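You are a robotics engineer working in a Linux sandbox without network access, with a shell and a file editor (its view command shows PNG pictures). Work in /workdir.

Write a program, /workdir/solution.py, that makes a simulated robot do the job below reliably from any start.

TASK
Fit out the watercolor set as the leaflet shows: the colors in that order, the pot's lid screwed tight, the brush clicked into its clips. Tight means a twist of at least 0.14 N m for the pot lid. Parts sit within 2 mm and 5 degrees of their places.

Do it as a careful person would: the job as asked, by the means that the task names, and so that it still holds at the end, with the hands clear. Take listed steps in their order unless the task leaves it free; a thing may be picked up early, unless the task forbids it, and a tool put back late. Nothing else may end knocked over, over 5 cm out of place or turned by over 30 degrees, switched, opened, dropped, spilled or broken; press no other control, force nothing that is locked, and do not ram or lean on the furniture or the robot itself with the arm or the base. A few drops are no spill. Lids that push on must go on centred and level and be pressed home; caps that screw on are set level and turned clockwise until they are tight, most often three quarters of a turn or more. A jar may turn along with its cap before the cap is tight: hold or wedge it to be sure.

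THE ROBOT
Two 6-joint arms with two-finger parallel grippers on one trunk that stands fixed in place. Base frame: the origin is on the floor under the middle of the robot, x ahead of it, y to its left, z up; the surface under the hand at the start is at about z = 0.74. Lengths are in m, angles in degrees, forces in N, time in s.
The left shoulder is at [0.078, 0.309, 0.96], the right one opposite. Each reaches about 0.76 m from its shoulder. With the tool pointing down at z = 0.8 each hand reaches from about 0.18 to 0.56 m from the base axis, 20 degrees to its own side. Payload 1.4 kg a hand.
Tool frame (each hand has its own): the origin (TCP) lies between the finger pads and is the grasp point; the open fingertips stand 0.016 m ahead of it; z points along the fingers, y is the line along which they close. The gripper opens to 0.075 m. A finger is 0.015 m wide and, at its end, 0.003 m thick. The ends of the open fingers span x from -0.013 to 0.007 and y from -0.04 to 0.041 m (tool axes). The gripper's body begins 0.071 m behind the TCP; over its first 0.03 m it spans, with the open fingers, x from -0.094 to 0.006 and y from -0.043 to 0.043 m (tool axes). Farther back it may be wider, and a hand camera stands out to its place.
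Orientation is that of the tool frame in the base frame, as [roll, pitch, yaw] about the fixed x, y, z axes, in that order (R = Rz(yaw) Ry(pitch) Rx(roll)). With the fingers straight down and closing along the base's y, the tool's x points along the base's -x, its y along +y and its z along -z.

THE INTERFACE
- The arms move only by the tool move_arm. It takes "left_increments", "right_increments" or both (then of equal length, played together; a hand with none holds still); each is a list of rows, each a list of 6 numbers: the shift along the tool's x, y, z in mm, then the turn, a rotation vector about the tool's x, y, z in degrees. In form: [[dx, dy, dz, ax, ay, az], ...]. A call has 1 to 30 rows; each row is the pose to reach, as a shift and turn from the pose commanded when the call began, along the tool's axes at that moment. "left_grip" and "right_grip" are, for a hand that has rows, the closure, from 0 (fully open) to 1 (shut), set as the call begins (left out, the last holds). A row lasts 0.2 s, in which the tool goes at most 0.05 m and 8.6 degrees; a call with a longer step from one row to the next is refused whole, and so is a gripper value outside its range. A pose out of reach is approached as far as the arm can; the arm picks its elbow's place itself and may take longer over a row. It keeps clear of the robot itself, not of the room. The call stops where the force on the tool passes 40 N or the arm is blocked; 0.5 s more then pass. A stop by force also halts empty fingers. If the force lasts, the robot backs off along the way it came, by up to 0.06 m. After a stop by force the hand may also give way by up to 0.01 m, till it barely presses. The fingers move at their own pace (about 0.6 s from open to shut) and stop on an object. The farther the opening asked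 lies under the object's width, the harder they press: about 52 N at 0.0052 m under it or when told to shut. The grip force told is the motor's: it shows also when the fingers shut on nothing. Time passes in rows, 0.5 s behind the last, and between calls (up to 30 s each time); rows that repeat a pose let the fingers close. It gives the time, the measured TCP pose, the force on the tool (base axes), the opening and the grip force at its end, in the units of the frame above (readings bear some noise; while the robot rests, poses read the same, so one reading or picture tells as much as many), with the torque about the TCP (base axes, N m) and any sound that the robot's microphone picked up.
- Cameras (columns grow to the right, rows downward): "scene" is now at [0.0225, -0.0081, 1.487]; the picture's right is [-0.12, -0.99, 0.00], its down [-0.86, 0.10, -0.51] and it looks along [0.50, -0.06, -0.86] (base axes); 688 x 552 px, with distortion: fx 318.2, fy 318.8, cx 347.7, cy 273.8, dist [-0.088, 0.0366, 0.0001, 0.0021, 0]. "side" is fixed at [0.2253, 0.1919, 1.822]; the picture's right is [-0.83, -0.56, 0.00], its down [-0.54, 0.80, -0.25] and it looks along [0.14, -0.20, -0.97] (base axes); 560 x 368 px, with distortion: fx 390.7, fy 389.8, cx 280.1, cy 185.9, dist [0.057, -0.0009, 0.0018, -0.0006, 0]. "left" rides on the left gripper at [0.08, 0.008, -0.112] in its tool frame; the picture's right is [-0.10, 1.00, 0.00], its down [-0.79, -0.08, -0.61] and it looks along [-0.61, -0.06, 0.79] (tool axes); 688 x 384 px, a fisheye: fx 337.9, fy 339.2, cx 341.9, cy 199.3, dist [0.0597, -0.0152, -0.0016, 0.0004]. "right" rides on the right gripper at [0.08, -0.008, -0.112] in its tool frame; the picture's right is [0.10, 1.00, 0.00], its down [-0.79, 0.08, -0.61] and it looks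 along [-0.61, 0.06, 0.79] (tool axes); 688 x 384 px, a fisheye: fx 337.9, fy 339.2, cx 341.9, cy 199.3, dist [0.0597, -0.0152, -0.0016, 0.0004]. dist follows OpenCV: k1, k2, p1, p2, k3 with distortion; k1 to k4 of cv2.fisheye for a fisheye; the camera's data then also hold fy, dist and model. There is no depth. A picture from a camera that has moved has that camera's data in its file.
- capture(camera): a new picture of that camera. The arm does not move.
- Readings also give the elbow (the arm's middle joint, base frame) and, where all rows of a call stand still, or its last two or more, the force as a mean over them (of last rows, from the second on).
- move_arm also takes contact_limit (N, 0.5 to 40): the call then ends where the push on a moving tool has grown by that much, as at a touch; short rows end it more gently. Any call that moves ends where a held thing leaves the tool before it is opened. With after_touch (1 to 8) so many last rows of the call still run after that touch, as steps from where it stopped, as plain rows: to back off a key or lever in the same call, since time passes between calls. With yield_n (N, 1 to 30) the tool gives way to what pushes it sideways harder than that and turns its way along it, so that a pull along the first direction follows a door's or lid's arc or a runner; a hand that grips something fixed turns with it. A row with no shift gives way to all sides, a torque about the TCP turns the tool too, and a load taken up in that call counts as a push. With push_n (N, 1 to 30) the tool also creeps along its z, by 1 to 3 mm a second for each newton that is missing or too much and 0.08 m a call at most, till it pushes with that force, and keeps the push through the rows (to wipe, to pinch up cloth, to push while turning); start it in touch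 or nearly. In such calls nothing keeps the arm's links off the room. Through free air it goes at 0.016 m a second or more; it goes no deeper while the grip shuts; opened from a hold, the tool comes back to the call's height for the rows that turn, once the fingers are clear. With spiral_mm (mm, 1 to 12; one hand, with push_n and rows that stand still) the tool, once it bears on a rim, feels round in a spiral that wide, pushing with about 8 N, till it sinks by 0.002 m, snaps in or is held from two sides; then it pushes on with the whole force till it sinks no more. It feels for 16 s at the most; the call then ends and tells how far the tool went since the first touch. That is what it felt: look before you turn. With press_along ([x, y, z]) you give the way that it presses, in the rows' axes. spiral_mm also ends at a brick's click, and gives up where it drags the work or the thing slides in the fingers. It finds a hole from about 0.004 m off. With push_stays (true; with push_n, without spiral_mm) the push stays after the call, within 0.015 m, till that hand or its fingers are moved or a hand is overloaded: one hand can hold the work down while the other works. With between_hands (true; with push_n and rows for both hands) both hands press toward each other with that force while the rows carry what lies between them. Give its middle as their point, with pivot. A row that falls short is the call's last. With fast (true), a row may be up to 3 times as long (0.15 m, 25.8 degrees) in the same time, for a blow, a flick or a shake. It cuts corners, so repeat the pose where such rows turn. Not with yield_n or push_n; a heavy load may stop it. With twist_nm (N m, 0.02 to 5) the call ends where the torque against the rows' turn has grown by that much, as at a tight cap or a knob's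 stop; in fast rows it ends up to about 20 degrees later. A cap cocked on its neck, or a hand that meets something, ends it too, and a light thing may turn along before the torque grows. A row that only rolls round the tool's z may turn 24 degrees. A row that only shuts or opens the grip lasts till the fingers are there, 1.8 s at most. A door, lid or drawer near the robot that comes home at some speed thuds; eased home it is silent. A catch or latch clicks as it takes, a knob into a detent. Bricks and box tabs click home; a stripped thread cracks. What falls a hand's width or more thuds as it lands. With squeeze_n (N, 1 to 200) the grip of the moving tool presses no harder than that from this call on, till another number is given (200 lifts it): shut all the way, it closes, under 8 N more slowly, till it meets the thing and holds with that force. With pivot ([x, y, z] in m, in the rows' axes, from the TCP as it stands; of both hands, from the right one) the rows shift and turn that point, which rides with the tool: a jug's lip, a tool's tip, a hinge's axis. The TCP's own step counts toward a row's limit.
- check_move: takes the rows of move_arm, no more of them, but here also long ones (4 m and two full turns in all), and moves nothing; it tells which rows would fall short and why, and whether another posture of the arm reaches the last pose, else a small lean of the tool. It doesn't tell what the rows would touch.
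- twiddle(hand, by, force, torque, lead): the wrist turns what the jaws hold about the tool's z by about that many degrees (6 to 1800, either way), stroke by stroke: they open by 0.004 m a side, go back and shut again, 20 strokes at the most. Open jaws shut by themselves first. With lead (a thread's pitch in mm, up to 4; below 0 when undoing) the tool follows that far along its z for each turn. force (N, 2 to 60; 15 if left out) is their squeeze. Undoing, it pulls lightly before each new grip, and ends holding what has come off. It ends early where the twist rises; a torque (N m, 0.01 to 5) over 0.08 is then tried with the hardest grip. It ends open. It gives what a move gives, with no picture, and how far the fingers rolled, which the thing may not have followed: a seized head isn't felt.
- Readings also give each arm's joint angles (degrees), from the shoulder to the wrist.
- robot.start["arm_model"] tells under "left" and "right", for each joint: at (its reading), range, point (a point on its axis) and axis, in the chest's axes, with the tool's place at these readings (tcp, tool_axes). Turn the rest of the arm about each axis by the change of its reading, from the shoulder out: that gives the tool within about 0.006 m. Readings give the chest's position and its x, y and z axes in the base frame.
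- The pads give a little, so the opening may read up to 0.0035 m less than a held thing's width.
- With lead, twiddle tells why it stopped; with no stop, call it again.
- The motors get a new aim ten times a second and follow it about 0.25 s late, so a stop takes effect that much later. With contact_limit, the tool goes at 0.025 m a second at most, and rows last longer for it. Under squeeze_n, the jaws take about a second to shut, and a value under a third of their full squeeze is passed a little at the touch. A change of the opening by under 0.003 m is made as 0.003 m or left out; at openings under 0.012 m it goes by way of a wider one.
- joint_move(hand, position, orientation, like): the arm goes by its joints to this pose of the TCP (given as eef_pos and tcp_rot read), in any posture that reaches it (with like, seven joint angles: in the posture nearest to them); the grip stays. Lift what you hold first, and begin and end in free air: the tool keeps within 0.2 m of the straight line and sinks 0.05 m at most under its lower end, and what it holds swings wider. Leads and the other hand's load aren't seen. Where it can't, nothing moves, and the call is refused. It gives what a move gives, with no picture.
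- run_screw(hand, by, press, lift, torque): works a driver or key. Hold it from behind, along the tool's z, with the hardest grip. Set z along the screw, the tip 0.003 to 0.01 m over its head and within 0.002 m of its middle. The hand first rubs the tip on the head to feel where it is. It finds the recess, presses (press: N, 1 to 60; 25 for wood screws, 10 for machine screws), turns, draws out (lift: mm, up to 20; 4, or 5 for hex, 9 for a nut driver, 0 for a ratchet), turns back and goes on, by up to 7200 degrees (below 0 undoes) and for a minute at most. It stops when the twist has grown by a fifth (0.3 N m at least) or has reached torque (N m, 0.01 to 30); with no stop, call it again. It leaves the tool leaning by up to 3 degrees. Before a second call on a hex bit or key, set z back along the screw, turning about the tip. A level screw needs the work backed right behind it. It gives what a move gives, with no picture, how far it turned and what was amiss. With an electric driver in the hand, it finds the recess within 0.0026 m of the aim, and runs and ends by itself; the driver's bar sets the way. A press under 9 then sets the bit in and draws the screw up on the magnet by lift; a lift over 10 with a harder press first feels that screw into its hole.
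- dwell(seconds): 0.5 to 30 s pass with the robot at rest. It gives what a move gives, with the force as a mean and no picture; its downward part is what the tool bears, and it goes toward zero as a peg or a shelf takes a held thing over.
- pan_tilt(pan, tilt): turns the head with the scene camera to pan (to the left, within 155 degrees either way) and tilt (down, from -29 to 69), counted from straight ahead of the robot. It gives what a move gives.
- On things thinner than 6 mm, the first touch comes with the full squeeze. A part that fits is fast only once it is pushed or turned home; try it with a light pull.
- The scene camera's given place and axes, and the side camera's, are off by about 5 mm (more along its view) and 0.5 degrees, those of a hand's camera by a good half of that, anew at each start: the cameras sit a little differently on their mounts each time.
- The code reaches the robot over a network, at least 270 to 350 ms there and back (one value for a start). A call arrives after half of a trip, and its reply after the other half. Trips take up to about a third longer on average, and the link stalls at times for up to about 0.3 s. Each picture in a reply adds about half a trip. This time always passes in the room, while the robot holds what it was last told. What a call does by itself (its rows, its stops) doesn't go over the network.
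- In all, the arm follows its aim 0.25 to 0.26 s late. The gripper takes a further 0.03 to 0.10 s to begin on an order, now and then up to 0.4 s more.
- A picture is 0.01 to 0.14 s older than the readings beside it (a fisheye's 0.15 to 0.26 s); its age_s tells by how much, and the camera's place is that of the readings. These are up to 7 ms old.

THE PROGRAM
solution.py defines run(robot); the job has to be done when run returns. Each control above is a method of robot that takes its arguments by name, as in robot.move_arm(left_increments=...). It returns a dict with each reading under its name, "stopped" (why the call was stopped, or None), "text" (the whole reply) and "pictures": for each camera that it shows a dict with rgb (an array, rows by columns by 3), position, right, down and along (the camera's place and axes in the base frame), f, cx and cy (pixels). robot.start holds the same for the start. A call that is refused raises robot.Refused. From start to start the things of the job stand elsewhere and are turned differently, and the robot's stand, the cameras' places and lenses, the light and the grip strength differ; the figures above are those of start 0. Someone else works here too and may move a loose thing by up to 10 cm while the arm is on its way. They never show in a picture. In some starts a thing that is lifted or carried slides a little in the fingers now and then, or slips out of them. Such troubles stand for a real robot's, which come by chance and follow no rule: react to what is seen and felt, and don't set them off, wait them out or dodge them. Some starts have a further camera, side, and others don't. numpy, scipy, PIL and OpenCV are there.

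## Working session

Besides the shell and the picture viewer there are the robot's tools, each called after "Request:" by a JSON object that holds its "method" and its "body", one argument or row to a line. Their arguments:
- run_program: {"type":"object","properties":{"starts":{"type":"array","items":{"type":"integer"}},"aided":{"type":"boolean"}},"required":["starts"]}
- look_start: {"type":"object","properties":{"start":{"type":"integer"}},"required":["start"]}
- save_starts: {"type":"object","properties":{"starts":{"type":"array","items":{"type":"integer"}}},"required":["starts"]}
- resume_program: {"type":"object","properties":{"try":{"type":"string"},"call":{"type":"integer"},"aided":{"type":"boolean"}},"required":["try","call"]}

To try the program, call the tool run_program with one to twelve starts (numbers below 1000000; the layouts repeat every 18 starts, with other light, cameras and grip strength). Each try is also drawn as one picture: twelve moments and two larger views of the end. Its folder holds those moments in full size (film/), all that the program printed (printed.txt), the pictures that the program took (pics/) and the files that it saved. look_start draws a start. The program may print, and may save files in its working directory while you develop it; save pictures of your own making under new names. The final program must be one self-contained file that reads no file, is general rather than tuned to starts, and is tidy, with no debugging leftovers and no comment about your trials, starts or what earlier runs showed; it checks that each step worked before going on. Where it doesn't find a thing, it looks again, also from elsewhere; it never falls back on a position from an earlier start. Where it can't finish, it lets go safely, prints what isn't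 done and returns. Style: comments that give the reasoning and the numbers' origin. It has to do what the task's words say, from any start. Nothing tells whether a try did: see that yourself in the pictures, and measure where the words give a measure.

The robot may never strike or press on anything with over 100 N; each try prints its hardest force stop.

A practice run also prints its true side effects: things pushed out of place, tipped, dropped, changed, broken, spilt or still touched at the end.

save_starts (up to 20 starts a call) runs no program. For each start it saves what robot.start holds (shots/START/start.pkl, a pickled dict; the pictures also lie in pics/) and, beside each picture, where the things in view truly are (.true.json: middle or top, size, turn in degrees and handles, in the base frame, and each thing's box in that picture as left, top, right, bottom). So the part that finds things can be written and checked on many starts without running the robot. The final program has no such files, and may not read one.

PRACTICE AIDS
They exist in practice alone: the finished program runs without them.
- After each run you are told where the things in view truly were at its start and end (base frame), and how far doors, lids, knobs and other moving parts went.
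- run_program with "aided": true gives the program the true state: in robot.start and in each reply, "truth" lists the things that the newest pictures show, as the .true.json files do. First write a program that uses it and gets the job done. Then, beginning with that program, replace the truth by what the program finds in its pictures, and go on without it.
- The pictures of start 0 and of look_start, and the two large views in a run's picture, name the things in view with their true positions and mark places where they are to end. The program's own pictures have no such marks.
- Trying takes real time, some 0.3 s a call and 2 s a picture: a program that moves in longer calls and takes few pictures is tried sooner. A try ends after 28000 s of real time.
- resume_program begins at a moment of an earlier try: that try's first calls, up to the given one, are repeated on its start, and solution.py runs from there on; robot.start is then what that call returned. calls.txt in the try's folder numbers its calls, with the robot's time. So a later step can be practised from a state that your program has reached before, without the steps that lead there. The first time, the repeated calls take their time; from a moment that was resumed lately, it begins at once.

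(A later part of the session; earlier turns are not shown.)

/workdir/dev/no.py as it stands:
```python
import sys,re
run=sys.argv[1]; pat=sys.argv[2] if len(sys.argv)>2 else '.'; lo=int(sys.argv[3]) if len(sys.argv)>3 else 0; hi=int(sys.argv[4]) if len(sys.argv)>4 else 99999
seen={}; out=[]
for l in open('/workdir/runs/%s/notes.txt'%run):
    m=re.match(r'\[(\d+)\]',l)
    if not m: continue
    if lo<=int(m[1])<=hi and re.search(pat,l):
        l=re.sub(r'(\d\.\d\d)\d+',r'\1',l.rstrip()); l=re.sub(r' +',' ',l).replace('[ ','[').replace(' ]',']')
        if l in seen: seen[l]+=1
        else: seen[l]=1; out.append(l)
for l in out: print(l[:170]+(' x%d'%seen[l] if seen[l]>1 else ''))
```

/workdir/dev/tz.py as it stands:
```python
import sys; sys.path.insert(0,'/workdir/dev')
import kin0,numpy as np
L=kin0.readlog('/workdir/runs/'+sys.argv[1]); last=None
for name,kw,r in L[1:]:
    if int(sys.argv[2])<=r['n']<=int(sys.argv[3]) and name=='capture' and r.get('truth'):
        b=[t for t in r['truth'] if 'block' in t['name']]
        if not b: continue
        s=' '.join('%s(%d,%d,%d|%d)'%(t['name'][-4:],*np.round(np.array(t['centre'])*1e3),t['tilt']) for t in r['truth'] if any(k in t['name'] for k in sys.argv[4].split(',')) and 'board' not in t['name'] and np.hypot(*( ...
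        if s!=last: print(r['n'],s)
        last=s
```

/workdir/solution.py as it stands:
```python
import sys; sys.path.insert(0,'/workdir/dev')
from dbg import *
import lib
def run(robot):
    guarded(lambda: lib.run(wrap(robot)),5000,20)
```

Request:
{"method": "run_program", "body": {
  "starts": [200,202,204,209,210,212,213,214,199,205],
  "aided": true
}}

```text
start 200: the program ran to its end; ended at 1625 s after 737 calls; force stops 0; side effects: none; picture: runs/039_start200/film.png
truly, at the start (base frame, m): paint set block middle [0.53, -0.095, 0.755], turned -90.0 degrees; pan rack middle [0.526, 0.19, 0.754], turned -109.0 degrees; pan rack middle [0.681, -0.024, 0.746], turned 47.0 degrees; watercolor cake middle [0.514, 0.095, 0.755], turned 49.0 degrees; watercolor cake middle [0.33, -0.054, 0.747], turned -33.0 degrees; watercolor cake middle [0.459, 0.172, 0.755], turned -91.0 degrees; watercolor cake middle [0.399, 0.026, 0.751], turned -143.0 degrees; watercolor cake middle [0.683, -0.17, 0.747], turned 44.0 degrees; watercolor cake middle [0.383, -0.025, 0.747], turned -175.0 degrees; watercolor cake middle [0.462, 0.224, 0.755], turned -94.0 degrees; watercolor cake middle [0.716, 0.113, 0.747], turned -169.0 degrees; water pot middle [0.341, -0.146, 0.763], turned -113.0 degrees; mixing dish middle [0.497, -0.309, 0.757], turned -127.0 degrees; pot lid middle [0.566, -0.389, 0.754], turned 139.0 degrees; travel brush middle [0.415, -0.324, 0.761], turned -101.0 degrees; brush and pot board middle [0.487, -0.349, 0.751], turned -101.0 degrees
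truly, at the end (base frame, m): paint set block middle [0.529, -0.096, 0.755], turned -90.0 degrees; pan rack middle [0.513, -0.057, 0.759], turned 90.0 degrees; pan rack middle [0.573, -0.058, 0.759], turned 90.0 degrees; watercolor cake middle [0.573, -0.021, 0.768], turned -90.0 degrees; watercolor cake middle [0.573, -0.046, 0.768], turned 90.0 degrees; watercolor cake middle [0.573, -0.07, 0.768], turned -90.0 degrees; watercolor cake middle [0.573, -0.096, 0.768], turned 90.0 degrees; watercolor cake middle [0.512, -0.02, 0.768], turned 90.0 degrees; watercolor cake middle [0.512, -0.045, 0.768], turned -90.0 degrees; watercolor cake middle [0.512, -0.07, 0.768], turned -91.0 degrees; watercolor cake middle [0.512, -0.095, 0.768], turned -90.0 degrees; water pot middle [0.573, -0.161, 0.776], turned -12.0 degrees; mixing dish middle [0.51, -0.161, 0.762], turned -1.0 degrees; pot lid middle [0.573, -0.161, 0.795], turned -66.0 degrees; travel brush middle [0.465, -0.086, 0.769], turned -90.0 degrees; yellow t-shirt middle [0.522, -0.623, 0.762], its own corners (two of the hem, then the upper outer ends) [[0.471, -0.63, 0.745], [0.49, -0.621, 0.742], [0.56, -0.68, 0.741], [0.438, -0.545, 0.741]], the middle of its top edge [0.57, -0.579, 0.742], 22% lying open
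Setback: the green cake doesn't sit right
Setback: the brown cake lies otherwise than was thought
Setback: the dish isn't where it was
The set is fitted out.

start 202: the program ran to its end; ended at 1290 s after 574 calls; force stops 0; side effects: none; picture: runs/039_start202/film.png
truly, at the start (base frame, m): paint set block middle [0.405, -0.085, 0.755], turned 83.0 degrees; pan rack middle [0.438, 0.161, 0.754], turned -89.0 degrees; pan rack middle [0.485, 0.288, 0.752], turned -13.0 degrees; watercolor cake middle [0.364, 0.134, 0.755], turned -92.0 degrees; watercolor cake middle [0.382, 0.079, 0.755], turned 27.0 degrees; watercolor cake middle [0.364, 0.186, 0.755], turned -86.0 degrees; watercolor cake middle [0.274, 0.105, 0.755], turned 167.0 degrees; watercolor cake middle [0.523, 0.081, 0.755], turned 170.0 degrees; watercolor cake middle [0.504, 0.18, 0.755], turned -31.0 degrees; watercolor cake middle [0.377, 0.26, 0.755], turned -157.0 degrees; watercolor cake middle [0.571, 0.014, 0.747], turned -174.0 degrees; water pot middle [0.558, -0.26, 0.758], turned 95.0 degrees; mixing dish middle [0.378, -0.319, 0.757], turned 116.0 degrees; pot lid middle [0.237, -0.316, 0.746], turned -109.0 degrees; travel brush middle [0.325, -0.335, 0.761], turned -90.0 degrees; pan board middle [0.398, 0.16, 0.744], turned -89.0 degrees
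truly, at the end (base frame, m): paint set block middle [0.405, -0.085, 0.755], turned 83.0 degrees; pan rack middle [0.416, -0.125, 0.759], turned -97.0 degrees; pan rack middle [0.356, -0.117, 0.759], turned -97.0 degrees; watercolor cake middle [0.351, -0.154, 0.768], turned -98.0 degrees; watercolor cake middle [0.354, -0.129, 0.768], turned 83.0 degrees; watercolor cake middle [0.357, -0.105, 0.768], turned -97.0 degrees; watercolor cake middle [0.361, -0.08, 0.768], turned -97.0 degrees; watercolor cake middle [0.411, -0.163, 0.768], turned 83.0 degrees; watercolor cake middle [0.414, -0.138, 0.768], turned -97.0 degrees; watercolor cake middle [0.417, -0.113, 0.768], turned 83.0 degrees; watercolor cake middle [0.42, -0.088, 0.768], turned 83.0 degrees; water pot middle [0.37, -0.014, 0.776], turned -114.0 degrees; mixing dish middle [0.433, -0.022, 0.762], turned 176.0 degrees; pot lid middle [0.37, -0.014, 0.795], turned 94.0 degrees; travel brush middle [0.467, -0.103, 0.769], turned 83.0 degrees; yellow t-shirt middle [0.422, -0.623, 0.762], its own corners (two of the hem, then the upper outer ends) [[0.371, -0.63, 0.745], [0.39, -0.621, 0.742], [0.46, -0.68, 0.741], [0.338, -0.545, 0.741]], the middle of its top edge [0.47, -0.579, 0.742], 22% lying open
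Setback: the pot lies otherwise than was thought
The set is fitted out.

start 204: the program ran to its end; ended at 1900 s after 1011 calls; force stops 0; side effects: none; picture: runs/039_start204/film.png
truly, at the start (base frame, m): paint set block middle [0.516, -0.053, 0.755], turned -6.0 degrees; pan rack middle [0.493, 0.198, 0.754], turned -91.0 degrees; pan rack middle [0.561, 0.318, 0.753], turned 15.0 degrees; watercolor cake middle [0.418, 0.15, 0.755], turned 24.0 degrees; watercolor cake middle [0.574, 0.122, 0.755], turned 141.0 degrees; watercolor cake middle [0.419, 0.225, 0.755], turned -88.0 degrees; watercolor cake middle [0.594, 0.194, 0.753], turned -150.0 degrees; watercolor cake middle [0.314, -0.023, 0.747], turned 165.0 degrees; watercolor cake middle [0.621, 0.069, 0.747], turned -91.0 degrees; watercolor cake middle [0.465, 0.317, 0.751], turned -93.0 degrees; watercolor cake middle [0.482, 0.067, 0.749], turned -97.0 degrees; water pot middle [0.271, -0.151, 0.763], turned 152.0 degrees; mixing dish middle [0.466, -0.31, 0.757], turned -83.0 degrees; pot lid middle [0.64, -0.256, 0.746], turned -126.0 degrees; travel brush middle [0.353, -0.288, 0.761], turned -88.0 degrees; pan board middle [0.453, 0.198, 0.744], turned -91.0 degrees
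truly, at the end (base frame, m): paint set block middle [0.516, -0.053, 0.755], turned -6.0 degrees; pan rack middle [0.476, -0.064, 0.759], turned -6.0 degrees; pan rack middle [0.484, -0.004, 0.759], turned -6.0 degrees; watercolor cake middle [0.447, 0.0, 0.768], turned -6.0 degrees; watercolor cake middle [0.472, -0.003, 0.768], turned 173.0 degrees; watercolor cake middle [0.496, -0.006, 0.768], turned -7.0 degrees; watercolor cake middle [0.521, -0.008, 0.768], turned 173.0 degrees; watercolor cake middle [0.439, -0.06, 0.768], turned 174.0 degrees; watercolor cake middle [0.464, -0.063, 0.768], turned 173.0 degrees; watercolor cake middle [0.489, -0.065, 0.768], turned 174.0 degrees; watercolor cake middle [0.366, 0.008, 0.749], turned 61.0 degrees; water pot middle [0.271, -0.151, 0.763], turned 152.0 degrees; mixing dish middle [0.466, -0.31, 0.757], turned -83.0 degrees; pot lid middle [0.64, -0.256, 0.746], turned -126.0 degrees; travel brush middle [0.353, -0.288, 0.761], turned -88.0 degrees; yellow t-shirt middle [0.472, -0.573, 0.762], its own corners (two of the hem, then the upper outer ends) [[0.421, -0.58, 0.745], [0.44, -0.571, 0.742], [0.51, -0.63, 0.741], [0.388, -0.495, 0.741]], the middle of its top edge [0.52, -0.529, 0.742], 22% lying open
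Setback: the fingers don't get hold of the pink cake
Setback: the green cake lies otherwise than was thought
Setback: the fingers don't get hold of the brown cake
Setback: the fingers don't get hold of the brown cake
Setback: the fingers don't get hold of the brown cake
Setback: the fingers don't get hold of the brown cake
Setback: the fingers don't get hold of the brown cake
Setback: the fingers don't get hold of the brown cake
Setback: the fingers don't get hold of the brown cake
Setback: the fingers don't get hold of the brown cake
Setback: the fingers don't get hold of the brown cake
Setback: the fingers don't get hold of the brown cake
Setback: the fingers don't get hold of the brown cake
Setback: the fingers don't get hold of the brown cake
Setback: the fingers don't get hold of the brown cake
Setback: the fingers don't get hold of the brown cake
Setback: the brown cake lies otherwise than was thought
Setback: the fingers don't get hold of the brown cake
Setback: the fingers don't get hold of the brown cake
Setback: the fingers don't get hold of the brown cake
Setback: the fingers don't get hold of the brown cake

start 209: the program ran to its end; ended at 1162 s after 538 calls; force stops 0; side effects: none; picture: runs/039_start209/film.png
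truly, at the start (base frame, m): paint set block middle [0.37, -0.006, 0.755], turned -78.0 degrees; pan rack middle [0.38, 0.286, 0.754], turned 77.0 degrees; pan rack middle [0.345, 0.159, 0.754], turned 175.0 degrees; watercolor cake middle [0.316, 0.227, 0.755], turned -93.0 degrees; watercolor cake middle [0.254, 0.408, 0.747], turned -27.0 degrees; watercolor cake middle [0.316, 0.279, 0.755], turned -87.0 degrees; watercolor cake middle [0.22, 0.072, 0.747], turned -50.0 degrees; watercolor cake middle [0.534, 0.2, 0.747], turned -104.0 degrees; watercolor cake middle [0.242, 0.303, 0.755], turned 53.0 degrees; watercolor cake middle [0.319, 0.368, 0.753], turned -172.0 degrees; watercolor cake middle [0.204, -0.059, 0.747], turned 108.0 degrees; water pot middle [0.526, 0.122, 0.763], turned 97.0 degrees; mixing dish middle [0.331, -0.214, 0.757], turned -85.0 degrees; pot lid middle [0.435, -0.35, 0.754], turned -27.0 degrees; travel brush middle [0.282, -0.266, 0.761], turned -82.0 degrees; pan board middle [0.35, 0.253, 0.744], turned -90.0 degrees
truly, at the end (base frame, m): paint set block middle [0.37, -0.006, 0.755], turned -78.0 degrees; pan rack middle [0.346, 0.027, 0.759], turned -78.0 degrees; pan rack middle [0.404, 0.04, 0.759], turned 102.0 degrees; watercolor cake middle [0.396, 0.076, 0.768], turned 102.0 degrees; watercolor cake middle [0.401, 0.052, 0.768], turned -78.0 degrees; watercolor cake middle [0.407, 0.028, 0.768], turned 103.0 degrees; watercolor cake middle [0.412, 0.003, 0.768], turned -77.0 degrees; watercolor cake middle [0.338, 0.063, 0.768], turned -78.0 degrees; watercolor cake middle [0.343, 0.039, 0.768], turned -77.0 degrees; watercolor cake middle [0.349, 0.015, 0.768], turned 103.0 degrees; watercolor cake middle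 [0.353, -0.01, 0.768], turned -78.0 degrees; water pot middle [0.427, -0.061, 0.776], turned -141.0 degrees; mixing dish middle [0.365, -0.074, 0.762], turned -34.0 degrees; pot lid middle [0.427, -0.061, 0.795], turned 140.0 degrees; travel brush middle [0.305, -0.01, 0.769], turned -77.0 degrees; yellow t-shirt middle [0.372, -0.523, 0.762], its own corners (two of the hem, then the upper outer ends) [[0.321, -0.53, 0.745], [0.34, -0.521, 0.742], [0.41, -0.58, 0.741], [0.288, -0.445, 0.741]], the middle of its top edge [0.42, -0.479, 0.742], 22% lying open
The set is fitted out.

start 210: the program ran to its end; ended at 1434 s after 643 calls; force stops 0; side effects: none; picture: runs/039_start210/film.png
truly, at the start (base frame, m): paint set block middle [0.508, -0.08, 0.755], turned 9.0 degrees; pan rack middle [0.53, 0.154, 0.754], turned -89.0 degrees; pan rack middle [0.615, 0.133, 0.754], turned -178.0 degrees; watercolor cake middle [0.456, 0.127, 0.755], turned -92.0 degrees; watercolor cake middle [0.363, 0.196, 0.755], turned 84.0 degrees; watercolor cake middle [0.456, 0.179, 0.755], turned -86.0 degrees; watercolor cake middle [0.703, 0.076, 0.747], turned -70.0 degrees; watercolor cake middle [0.7, -0.032, 0.747], turned -169.0 degrees; watercolor cake middle [0.361, -0.025, 0.747], turned -17.0 degrees; watercolor cake middle [0.44, 0.28, 0.749], turned -95.0 degrees; watercolor cake middle [0.567, 0.272, 0.752], turned -179.0 degrees; water pot middle [0.412, -0.22, 0.763], turned 107.0 degrees; mixing dish middle [0.528, -0.33, 0.757], turned 12.0 degrees; pot lid middle [0.592, -0.251, 0.754], turned 69.0 degrees; travel brush middle [0.425, -0.335, 0.761], turned -90.0 degrees; pan board middle [0.49, 0.153, 0.744], turned -89.0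 degrees
truly, at the end (base frame, m): paint set block middle [0.509, -0.08, 0.755], turned 9.0 degrees; pan rack middle [0.473, -0.102, 0.759], turned 9.0 degrees; pan rack middle [0.465, -0.042, 0.759], turned -172.0 degrees; watercolor cake middle [0.428, -0.047, 0.768], turned 9.0 degrees; watercolor cake middle [0.453, -0.044, 0.768], turned -172.0 degrees; watercolor cake middle [0.477, -0.04, 0.768], turned 8.0 degrees; watercolor cake middle [0.502, -0.036, 0.768], turned 8.0 degrees; watercolor cake middle [0.436, -0.107, 0.768], turned -171.0 degrees; watercolor cake middle [0.461, -0.104, 0.768], turned 8.0 degrees; watercolor cake middle [0.486, -0.1, 0.768], turned 9.0 degrees; watercolor cake middle [0.51, -0.096, 0.768], turned 9.0 degrees; water pot middle [0.567, -0.027, 0.776], turned -137.0 degrees; mixing dish middle [0.577, -0.089, 0.762], turned 7.0 degrees; pot lid middle [0.567, -0.027, 0.795], turned -143.0 degrees; travel brush middle [0.508, -0.145, 0.769], turned 9.0 degrees; brush and pot board middle [0.5, -0.345, 0.751], turned -90.0 degrees
Setback: the pink cake lies otherwise than was thought
Setback: the lid doesn't sit right
Setback: the lid lies otherwise than was thought
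Setback: the lid lies otherwise than was thought
The set is fitted out.

start 212: the program ran to its end; ended at 1203 s after 553 calls; force stops 0; side effects: none; picture: runs/039_start212/film.png
truly, at the start (base frame, m): paint set block middle [0.448, -0.058, 0.755], turned -85.0 degrees; pan rack middle [0.443, 0.194, 0.754], turned -88.0 degrees; pan rack middle [0.594, -0.005, 0.746], turned 89.0 degrees; watercolor cake middle [0.393, 0.171, 0.755], turned 79.0 degrees; watercolor cake middle [0.514, 0.31, 0.754], turned 4.0 degrees; watercolor cake middle [0.368, 0.218, 0.755], turned -85.0 degrees; watercolor cake middle [0.228, 0.189, 0.747], turned -38.0 degrees; watercolor cake middle [0.237, -0.157, 0.747], turned -69.0 degrees; watercolor cake middle [0.28, 0.219, 0.755], turned 22.0 degrees; watercolor cake middle [0.39, 0.29, 0.755], turned 149.0 degrees; watercolor cake middle [0.511, 0.19, 0.755], turned 1.0 degrees; water pot middle [0.668, -0.288, 0.763], turned -67.0 degrees; mixing dish middle [0.363, -0.284, 0.757], turned 167.0 degrees; pot lid middle [0.572, -0.237, 0.746], turned -71.0 degrees; travel brush middle [0.311, -0.319, 0.761], turned -77.0 degrees; pan board middle [0.403, 0.193, 0.744], turned -88.0 degrees
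truly, at the end (base frame, m): paint set block middle [0.448, -0.058, 0.755], turned -85.0 degrees; pan rack middle [0.428, -0.022, 0.759], turned -85.0 degrees; pan rack middle [0.489, -0.016, 0.759], turned -85.0 degrees; watercolor cake middle [0.485, 0.021, 0.768], turned 95.0 degrees; watercolor cake middle [0.488, -0.004, 0.768], turned -84.0 degrees; watercolor cake middle [0.49, -0.029, 0.768], turned -85.0 degrees; watercolor cake middle [0.492, -0.054, 0.768], turned -85.0 degrees; watercolor cake middle [0.424, 0.015, 0.768], turned -85.0 degrees; watercolor cake middle [0.427, -0.009, 0.768], turned -85.0 degrees; watercolor cake middle [0.429, -0.034, 0.768], turned 95.0 degrees; watercolor cake middle [0.432, -0.059, 0.768], turned -84.0 degrees; water pot middle [0.498, -0.12, 0.776], turned 174.0 degrees; mixing dish middle [0.434, -0.125, 0.762], turned -92.0 degrees; pot lid middle [0.498, -0.12, 0.795], turned 86.0 degrees; travel brush middle [0.383, -0.054, 0.769], turned -84.0 degrees; yellow t-shirt middle [0.422, -0.573, 0.762], its own corners (two of the hem, then the upper outer ends) [[0.371, -0.58, 0.745], [0.39, -0.571, 0.742], [0.46, -0.63, 0.741], [0.338, -0.495, 0.741]], the middle of its top edge [0.47, -0.529, 0.742], 22% lying open
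The set is fitted out.

start 213: the program ran to its end; ended at 1373 s after 618 calls; force stops 0; side effects: none; picture: runs/039_start213/film.png
truly, at the start (base frame, m): paint set block middle [0.47, -0.106, 0.755], turned -91.0 degrees; pan rack middle [0.473, 0.185, 0.754], turned -90.0 degrees; pan rack middle [0.642, -0.026, 0.746], turned 30.0 degrees; watercolor cake middle [0.406, 0.098, 0.755], turned 11.0 degrees; watercolor cake middle [0.669, 0.13, 0.747], turned 72.0 degrees; watercolor cake middle [0.415, 0.175, 0.755], turned -86.0 degrees; watercolor cake middle [0.5, 0.104, 0.755], turned 82.0 degrees; watercolor cake middle [0.292, -0.106, 0.747], turned 109.0 degrees; watercolor cake middle [0.302, 0.235, 0.752], turned 101.0 degrees; watercolor cake middle [0.407, 0.27, 0.752], turned -17.0 degrees; watercolor cake middle [0.328, 0.024, 0.747], turned 81.0 degrees; water pot middle [0.557, -0.267, 0.767], turned -39.0 degrees; mixing dish middle [0.465, -0.341, 0.757], turned 85.0 degrees; pot lid middle [0.537, -0.43, 0.754], turned 174.0 degrees; travel brush middle [0.366, -0.363, 0.761], turned -81.0 degrees; pan board middle [0.45, 0.15, 0.744], turned -89.0 degrees
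truly, at the end (base frame, m): paint set block middle [0.47, -0.106, 0.755], turned -91.0 degrees; pan rack middle [0.455, -0.067, 0.759], turned -91.0 degrees; pan rack middle [0.515, -0.069, 0.759], turned 89.0 degrees; watercolor cake middle [0.515, -0.031, 0.768], turned 89.0 degrees; watercolor cake middle [0.515, -0.056, 0.768], turned -91.0 degrees; watercolor cake middle [0.515, -0.081, 0.768], turned -92.0 degrees; watercolor cake middle [0.514, -0.107, 0.768], turned 89.0 degrees; watercolor cake middle [0.455, -0.029, 0.768], turned -91.0 degrees; watercolor cake middle [0.455, -0.054, 0.768], turned 88.0 degrees; watercolor cake middle [0.454, -0.08, 0.768], turned -91.0 degrees; watercolor cake middle [0.453, -0.104, 0.768], turned 89.0 degrees; water pot middle [0.513, -0.172, 0.776], turned 177.0 degrees; mixing dish middle [0.45, -0.171, 0.762], turned 116.0 degrees; pot lid middle [0.513, -0.172, 0.795], turned -2.0 degrees; travel brush middle [0.406, -0.094, 0.769], turned -91.0 degrees; yellow t-shirt middle [0.472, -0.623, 0.762], its own corners (two of the hem, then the upper outer ends) [[0.421, -0.63, 0.745], [0.44, -0.621, 0.742], [0.51, -0.68, 0.741], [0.388, -0.545, 0.741]], the middle of its top edge [0.52, -0.579, 0.742], 22% lying open
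The set is fitted out.

start 214: the program ran to its end; ended at 1477 s after 666 calls; force stops 0; side effects: none; picture: runs/039_start214/film.png
truly, at the start (base frame, m): paint set block middle [0.5, -0.163, 0.755], turned -88.0 degrees; pan rack middle [0.489, 0.099, 0.754], turned -88.0 degrees; pan rack middle [0.644, 0.022, 0.746], turned 85.0 degrees; watercolor cake middle [0.416, 0.07, 0.755], turned -91.0 degrees; watercolor cake middle [0.347, 0.001, 0.755], turned 50.0 degrees; watercolor cake middle [0.436, 0.123, 0.755], turned 157.0 degrees; watercolor cake middle [0.292, -0.18, 0.747], turned 173.0 degrees; watercolor cake middle [0.331, -0.053, 0.747], turned 79.0 degrees; watercolor cake middle [0.558, 0.205, 0.755], turned 112.0 degrees; watercolor cake middle [0.474, 0.205, 0.755], turned 125.0 degrees; watercolor cake middle [0.446, 0.262, 0.747], turned -168.0 degrees; water pot middle [0.618, -0.339, 0.758], turned 97.0 degrees; mixing dish middle [0.478, -0.443, 0.757], turned 55.0 degrees; pot lid middle [0.283, -0.393, 0.746], turned -40.0 degrees; travel brush middle [0.382, -0.398, 0.761], turned -91.0 degrees; brush and pot board middle [0.458, -0.408, 0.751], turned -91.0 degrees
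truly, at the end (base frame, m): paint set block middle [0.5, -0.164, 0.755], turned -88.0 degrees; pan rack middle [0.483, -0.127, 0.759], turned -88.0 degrees; pan rack middle [0.542, -0.124, 0.759], turned -88.0 degrees; watercolor cake middle [0.54, -0.087, 0.768], turned -88.0 degrees; watercolor cake middle [0.541, -0.112, 0.768], turned -87.0 degrees; watercolor cake middle [0.542, -0.137, 0.768], turned -88.0 degrees; watercolor cake middle [0.543, -0.162, 0.768], turned 92.0 degrees; watercolor cake middle [0.481, -0.089, 0.768], turned 92.0 degrees; watercolor cake middle [0.482, -0.114, 0.768], turned 92.0 degrees; watercolor cake middle [0.483, -0.139, 0.768], turned -88.0 degrees; watercolor cake middle [0.484, -0.164, 0.768], turned -88.0 degrees; water pot middle [0.547, -0.227, 0.776], turned 23.0 degrees; mixing dish middle [0.482, -0.23, 0.762], turned 76.0 degrees; pot lid middle [0.547, -0.227, 0.795], turned -124.0 degrees; travel brush middle [0.435, -0.156, 0.769], turned -87.0 degrees; brush and pot board middle [0.456, -0.408, 0.751], turned -91.0 degrees
Setback: the pot lies otherwise than was thought
The set is fitted out.

start 199: the program ran to its end; ended at 233 s after 100 calls; force stops 0; side effects: none; picture: runs/039_start199/film.png
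truly, at the start (base frame, m): paint set block middle [0.576, -0.112, 0.755], turned -93.0 degrees; pan rack middle [0.582, 0.155, 0.754], turned -92.0 degrees; pan rack middle [0.733, -0.022, 0.746], turned 118.0 degrees; watercolor cake middle [0.507, 0.132, 0.755], turned -95.0 degrees; watercolor cake middle [0.399, 0.006, 0.747], turned 107.0 degrees; watercolor cake middle [0.509, 0.184, 0.755], turned -89.0 degrees; watercolor cake middle [0.366, -0.245, 0.747], turned 49.0 degrees; watercolor cake middle [0.723, -0.166, 0.747], turned 89.0 degrees; watercolor cake middle [0.531, 0.083, 0.755], turned 83.0 degrees; watercolor cake middle [0.524, 0.24, 0.755], turned -27.0 degrees; watercolor cake middle [0.401, -0.079, 0.747], turned -43.0 degrees; water pot middle [0.428, -0.192, 0.763], turned 63.0 degrees; mixing dish middle [0.538, -0.394, 0.757], turned 83.0 degrees; pot lid middle [0.628, -0.482, 0.746], turned 47.0 degrees; travel brush middle [0.475, -0.335, 0.761], turned -90.0 degrees; brush and pot board middle [0.55, -0.345, 0.751], turned -90.0 degrees
truly, at the end (base frame, m): paint set block middle [0.576, -0.112, 0.755], turned -93.0 degrees; pan rack middle [0.582, 0.155, 0.754], turned -92.0 degrees; pan rack middle [0.733, -0.022, 0.746], turned 118.0 degrees; watercolor cake middle [0.507, 0.132, 0.755], turned -95.0 degrees; watercolor cake middle [0.399, 0.006, 0.747], turned 107.0 degrees; watercolor cake middle [0.509, 0.184, 0.755], turned -89.0 degrees; watercolor cake middle [0.366, -0.245, 0.747], turned 49.0 degrees; watercolor cake middle [0.723, -0.166, 0.747], turned 89.0 degrees; watercolor cake middle [0.531, 0.083, 0.755], turned 83.0 degrees; watercolor cake middle [0.524, 0.24, 0.755], turned -27.0 degrees; watercolor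 cake middle [0.401, -0.079, 0.747], turned -43.0 degrees; water pot middle [0.428, -0.192, 0.763], turned 63.0 degrees; mixing dish middle [0.538, -0.394, 0.757], turned 83.0 degrees; pot lid middle [0.628, -0.482, 0.746], turned 47.0 degrees; travel brush middle [0.475, -0.335, 0.761], turned -90.0 degrees; brush and pot board middle [0.55, -0.345, 0.751], turned -90.0 degrees
Stopped: the left hand's camera doesn't show the block
Not done: the rack isn't in its place; the rack isn't in its place; the yellow cake isn't in its place; the orange cake isn't in its place; the red cake isn't in its place; the pink cake isn't in its place; the purple cake isn't in its place; the blue cake isn't in its place; the green cake isn't in its place; the brown cake isn't in its place; the pot isn't in its place; the lid isn't in its place; the dish isn't in its place; the brush isn't in its place; the lid isn't tight; the brush hasn't clicked in

start 205: the program ran to its end; ended at 1615 s after 733 calls; force stops 0; side effects: none; picture: runs/039_start205/film.png
truly, at the start (base frame, m): paint set block middle [0.536, -0.106, 0.755], turned -96.0 degrees; pan rack middle [0.548, 0.157, 0.754], turned -91.0 degrees; pan rack middle [0.678, 0.101, 0.751], turned -169.0 degrees; watercolor cake middle [0.494, 0.131, 0.755], turned 48.0 degrees; watercolor cake middle [0.329, 0.221, 0.747], turned -115.0 degrees; watercolor cake middle [0.475, 0.184, 0.755], turned -88.0 degrees; watercolor cake middle [0.343, -0.087, 0.747], turned 177.0 degrees; watercolor cake middle [0.35, 0.077, 0.749], turned 167.0 degrees; watercolor cake middle [0.536, 0.052, 0.755], turned 164.0 degrees; watercolor cake middle [0.476, 0.254, 0.755], turned 0.0 degrees; watercolor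 cake middle [0.621, 0.251, 0.755], turned -82.0 degrees; water pot middle [0.389, -0.202, 0.763], turned -97.0 degrees; mixing dish middle [0.461, -0.314, 0.757], turned -96.0 degrees; pot lid middle [0.567, -0.389, 0.754], turned 23.0 degrees; travel brush middle [0.415, -0.343, 0.761], turned -97.0 degrees; brush and pot board middle [0.488, -0.363, 0.751], turned -97.0 degrees
truly, at the end (base frame, m): paint set block middle [0.535, -0.106, 0.755], turned -96.0 degrees; pan rack middle [0.523, -0.066, 0.759], turned -96.0 degrees; pan rack middle [0.583, -0.073, 0.759], turned -96.0 degrees; watercolor cake middle [0.587, -0.036, 0.768], turned 84.0 degrees; watercolor cake middle [0.584, -0.061, 0.768], turned -96.0 degrees; watercolor cake middle [0.581, -0.086, 0.768], turned -96.0 degrees; watercolor cake middle [0.579, -0.111, 0.768], turned 84.0 degrees; watercolor cake middle [0.527, -0.029, 0.768], turned -96.0 degrees; watercolor cake middle [0.524, -0.054, 0.768], turned -96.0 degrees; watercolor cake middle [0.522, -0.078, 0.768], turned 84.0 degrees; watercolor cake middle [0.519, -0.103, 0.768], turned -97.0 degrees; water pot middle [0.573, -0.176, 0.776], turned 28.0 degrees; mixing dish middle [0.508, -0.169, 0.762], turned 0.0 degrees; pot lid middle [0.573, -0.176, 0.795], turned 164.0 degrees; travel brush middle [0.473, -0.089, 0.769], turned -96.0 degrees; brush and pot board middle [0.488, -0.363, 0.751], turned -97.0 degrees
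Setback: the left arm was stopped: stopped in row 5 (left hand): the held thing left the tool; the commanded pose is now the measured one
Setback: the right arm was stopped: stopped in row 5 (right hand): the held thing left the tool; the commanded pose is now the measured one
The set is fitted out.
```

```bash
cd /workdir && cp tmp/solution_038.py solution.py; cut -c1-160 runs/039_start199/notes.txt | head -20; python dev/no.py 039_start204 "PLAN|TROUBLE|inspect|closed|in hand|bite|locate brown|snatch|drag" 400 560 | cut -c1-150 | head -60; python dev/tz.py 039_start204 400 1100 cake 2>&1 | tail -12 | cut -c1-200
```

```text
[4] block 0.55 [479.6 151.6 740. ] 88.14359080893772
[24] calibrated left 0 
[28] block 0.54 [479.5 151.7 740. ] 88.10057091016338
[48] calibrated left 0 
[52] block 0.54 [479.5 151.6 740. ] 88.08800991964318
[72] calibrated left 0 
[76] block 0.55 [479.5 151.6 740. ] 88.0979174954635
[96] calibrated left 0 
[100] block 0.55 [479.5 151.7 740. ] 88.0998766608509
[100] END real 283
[400] in hand 0.68 0.80 [0. 0.1 0.1 -0.1 -0.2 0.]
[404] PLAN brown cake left w 30 lean 38 52 cost 6.5 last
[409] inspect brown cake merit 0.62 0.66 [-0. -1.6 0. -0.1 -0. -0.] foot 741.4
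[415] closed 29.0 of 30 [3.5 -0.4 -4.9 -0.2 0.4 -0.4]
[416] in hand 0.53 0.67 [0.3 0.1 0.1 -0.1 -0. 0.1]
[416] bite off -6.0 [0.3 0.3 6.]
[424] closed 29.0 of 30 [4.4 1.2 -5. -0.3 0.6 -0.9]
[425] in hand 0.50 0.66 [0.5 0.1 0.3 -0.1 -0. 0.2]
[425] bite off -6.7 [0.3 -0.1 6.7]
[433] closed 28.8 of 30 [2.8 -0.3 -5.8 -0. 0.1 -0.5]
[434] in hand 0.52 0.66 [-0. 0.1 -0. -0.1 -0. 0.2]
[434] bite off -6.2 [0.9 1. 6.2]
[439] TROUBLE the fingers don't get hold of the brown cake
[439] PLAN brown cake left w 30 lean 38 52 cost 7.1 last
[443] inspect brown cake merit 0.62 0.74 [-0.2 -0.8 -0.9 -0. -0. -0.] foot 741.3
[449] closed 29.0 of 30 [2.7 -0.5 -4.2 0.1 -0.2 -0.2]
[450] in hand 0.55 0.68 [0.1 0.1 -0. -0.1 -0. 0.1]
[450] bite off -4.9 [0.4 0.4 4.9]
[458] closed 29.0 of 30 [3.8 3.9 -4.5 -0.8 0.1 -0.2]
[459] in hand 0.49 0.66 [0.5 0.1 0.3 -0. -0. 0.]
[459] bite off -5.7 [0.4 0.2 5.7]
[467] closed 29.0 of 30 [5.2 -0.1 -3.7 -0.4 0.2 -0.2]
[468] in hand 0.49 0.65 [-0. 0.1 -0.1 -0.1 -0. 0.1]
[468] bite off -6.2 [-0.7 -1.8 6.2]
[473] TROUBLE the fingers don't get hold of the brown cake
[473] PLAN brown cake left w 30 lean 38 52 cost 8.6 last
[477] inspect brown cake merit 0.60 0.78 [0.7 -3. -0. 0.3 -0. 0.] foot 742.0
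[483] closed 29.0 of 30 [3.1 1.2 -4.1 -0.2 0.2 -0.2]
[484] in hand 0.56 0.67 [0.3 0.1 0.2 -0.1 -0. 0.]
[484] bite off -5.1 [0.3 0.2 5.1]
[492] closed 29.0 of 30 [4.5 4.5 -4.3 -0.6 1. -0.3]
[493] in hand 0.50 0.64 [-0.2 0.1 -0.1 -0.1 -0.1 0.1]
[493] bite off -6.2 [-0.4 -1.2 6.2]
[501] closed 29.0 of 30 [4.7 1.9 -4.2 -1. 0.2 -0.8]
[502] in hand 0.53 0.67 [0.7 0.2 0.4 -0.1 -0. 0.1]
[502] bite off -6.1 [0.2 -0.6 6.1]
[507] TROUBLE the fingers don't get hold of the brown cake
[507] PLAN brown cake left w 30 lean 38 52 cost 10.2 last
[511] inspect brown cake merit 0.61 0.83 [-1.3 -7.4 -1.7 -0.3 -0. 0.] foot 740.7
[517] closed 29.0 of 30 [3.7 -2.2 -5.3 0.2 0.2 -0.3]
[518] in hand 0.56 0.66 [-0.1 0.1 -0.2 -0. -0.1 0.1]
[518] bite off -6.4 [0.1 0. 6.4]
[526] closed 29.0 of 30 [3.1 -0.4 -5.4 -0. 0.3 -0.2]
[527] in hand 0.53 0.67 [-0.3 0.1 -0.3 -0. -0. 0.]
[527] bite off -6.1 [0.3 0.3 6.1]
[535] closed 29.0 of 30 [5. 2.1 -5.3 -0.7 0.5 -0.4]
[536] in hand 0.54 0.66 [0.4 0.1 0.2 -0.1 0. 0.1]
[536] bite off -7.2 [0. -0.3 7.2]
[541] TROUBLE the fingers don't get hold of the brown cake
[541] PLAN brown cake left w 30 lean 38 52 cost 8.6 last
[545] inspect brown cake merit 0.61 0.75 [0.6 1. 0.4 0.3 0. 0.] foot 741.3
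[551] closed 29.0 of 30 [3.5 1. -3.7 -0.1 -0. -0.1]
[552] in hand 0.55 0.70 [0.4 0.1 0.2 -0.1 -0.1 0.1]
[552] bite off -5.0 [0.1 -0.1 5.]
[560] closed 29.0 of 30 [3.8 0.4 -4.3 -0.3 0.2 -0.3]
400 cake(447,0,768|0) cake(472,-3,768|0) cake(496,-6,768|0) cake(521,-8,768|0) cake(439,-60,768|0) cake(464,-62,768|0) cake(489,-65,768|0)
```

```bash
cd /workdir && ls && wc -l src/*.py && cat src/p4_find.py
```

```text
build.py
dev
pics
runs
shots
solution.py
src
src_021
start0
tmp
   252 src/p1_base.py
   273 src/p2_shape.py
    84 src/p3_models.py
    54 src/p3b_grasps.py
    67 src/p4_find.py
   331 src/p4b_parts.py
    74 src/p5_kin.py
   241 src/p6_arm.py
   140 src/p7_terrain.py
   168 src/p7b_plan.py
   258 src/p8_bench.py
   202 src/p9_hands.py
   304 src/pA_fit.py
   194 src/pB_job.py
  2642 total
# ----------------------------------------------------------------------------
# Finding things
# ----------------------------------------------------------------------------

def best_poses(poses, scores, count, apart=8 * MM):
    """The best few poses that differ from one another."""
    chosen = []
    for i in np.argsort(-scores)[:400]:
        if all(np.linalg.norm(to_twist(inv(T) @ poses[i]) * [1, 1, 1, 0.02, 0.02, 0.02]) > apart for T in chosen):
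            chosen.append(poses[i])
        if len(chosen) == count:
            break
    return chosen


def lying_flat(T, slide_mm=30, spin_deg=30):
    """A prior for a thing that lies flat at the height of T."""
    return T, np.diag(sigmas((slide_mm, slide_mm, 0.3), (0.1, 0.1, spin_deg)) ** -2.0)


def block_in_scene(picture):
    """The block's pose from the head's picture, or None: a light wooden rectangle on the green table."""
    cell = 5 * MM
    xs, ys = np.arange(0.12, 0.9, cell), np.arange(-0.5, 0.5, cell)
    plan = tones(sample(picture.smooth, picture.project(grid(xs, ys, [TABLE + BLOCK_TOP * MM])))).reshape(len(xs), -1, 3)
    plan = plan - np.median(plan[plan[..., 0] < np.percentile(plan[..., 0], 25)], 0)
    wood = ((plan[..., 0] > 0.2) & (plan[..., 1] > 0)) * (1 + np.clip(plan[..., 2], -0.6, 0.6))
    offsets = grid(np.arange(-32, 33) * cell, np.arange(-32, 33) * cell, [0])
    yaws, maps = np.arange(0, 180, 5), []
    for yaw in yaws:
        beyond = (np.abs(apply(rz(-yaw), offsets)[:, :2]) - (0.105, 0.08)).max(1).reshape(65, 65)
        ring = (beyond > 0) & (beyond < 0.02)
        maps.append(cv2.filter2D(wood, -1, (beyond <= 0) / (beyond <= 0).sum() - ring / ring.sum()))
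    best, fits = np.max(maps, 0), []
    for _ in range(3):
        i, j = np.unravel_index(best.argmax(), best.shape)
        rough = shift(xs[i], ys[j], TABLE) @ rz(yaws[np.argmax(np.array(maps)[:, i, j])])
        best[max(i - 16, 0):i + 16, max(j - 16, 0):j + 16] = -1
        for T in (rough, rough @ rz(180)):
            fits.append(Fit(BLOCK, T, [picture], lying_flat(T), (4, 3, 2, 2), wobble=STEADY))
    fit = max(fits, key=lambda f: f.support)
    return fit if fit.support > 0.2 else None


def block_in_view(picture, T, doubt, screens=(), shape=BLOCK):
    """Fits the block, thought to be at T, in a hand's picture whose direction is off by up to doubt degrees."""
    turns = rad(grid(*(np.arange(-doubt, doubt + 0.1, step) for step in (1, 1, 2))))
    poses = picture.T @ np.array([from_twist(np.r_[0, 0, 0, v]) for v in turns]) @ inv(picture.T) @ T
    fits = [Fit(shape, guess, [picture], loosely(guess, 20, 4), (10, 7, 5, 3, 2, 2), screens, STEADY)
            for guess in best_poses(poses, likeness(shape, poses, picture, blur=3, stride=3), 3)]
    return max(fits, key=lambda f: f.support)


def lens_from_fingers(lens, views):
    """The camera's pose in the hand's frame, from (picture, opening) pairs that show empty fingers."""
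    poses = shifts(grid(*[np.arange(-6, 6.1, 1.0) * MM] * 3))
    pictures = [copy(picture) for picture, _ in views]
    for picture in pictures:
        picture.T, picture.robot, picture.open_view = lens, [], 1 - picture.border.astype(np.float32)
    shapes = [finger_shape(opening) for _, opening in views]
    T = poses[np.argmax(sum(likeness(s, poses, p, blur=1.5, stride=1) for s, p in zip(shapes, pictures)))]
    start, information = np.eye(4), np.diag(sigmas(2.5, 0.2) ** -2.0)
    for shape, picture in zip(shapes, pictures):
        fit = Fit(shape, T, [picture], (start, information), (3, 2, 2), wobble=sigmas(0.1, 0.01))
        T = start = fit.T
        information = inv(fit.spread)
    return inv(T) @ lens
```

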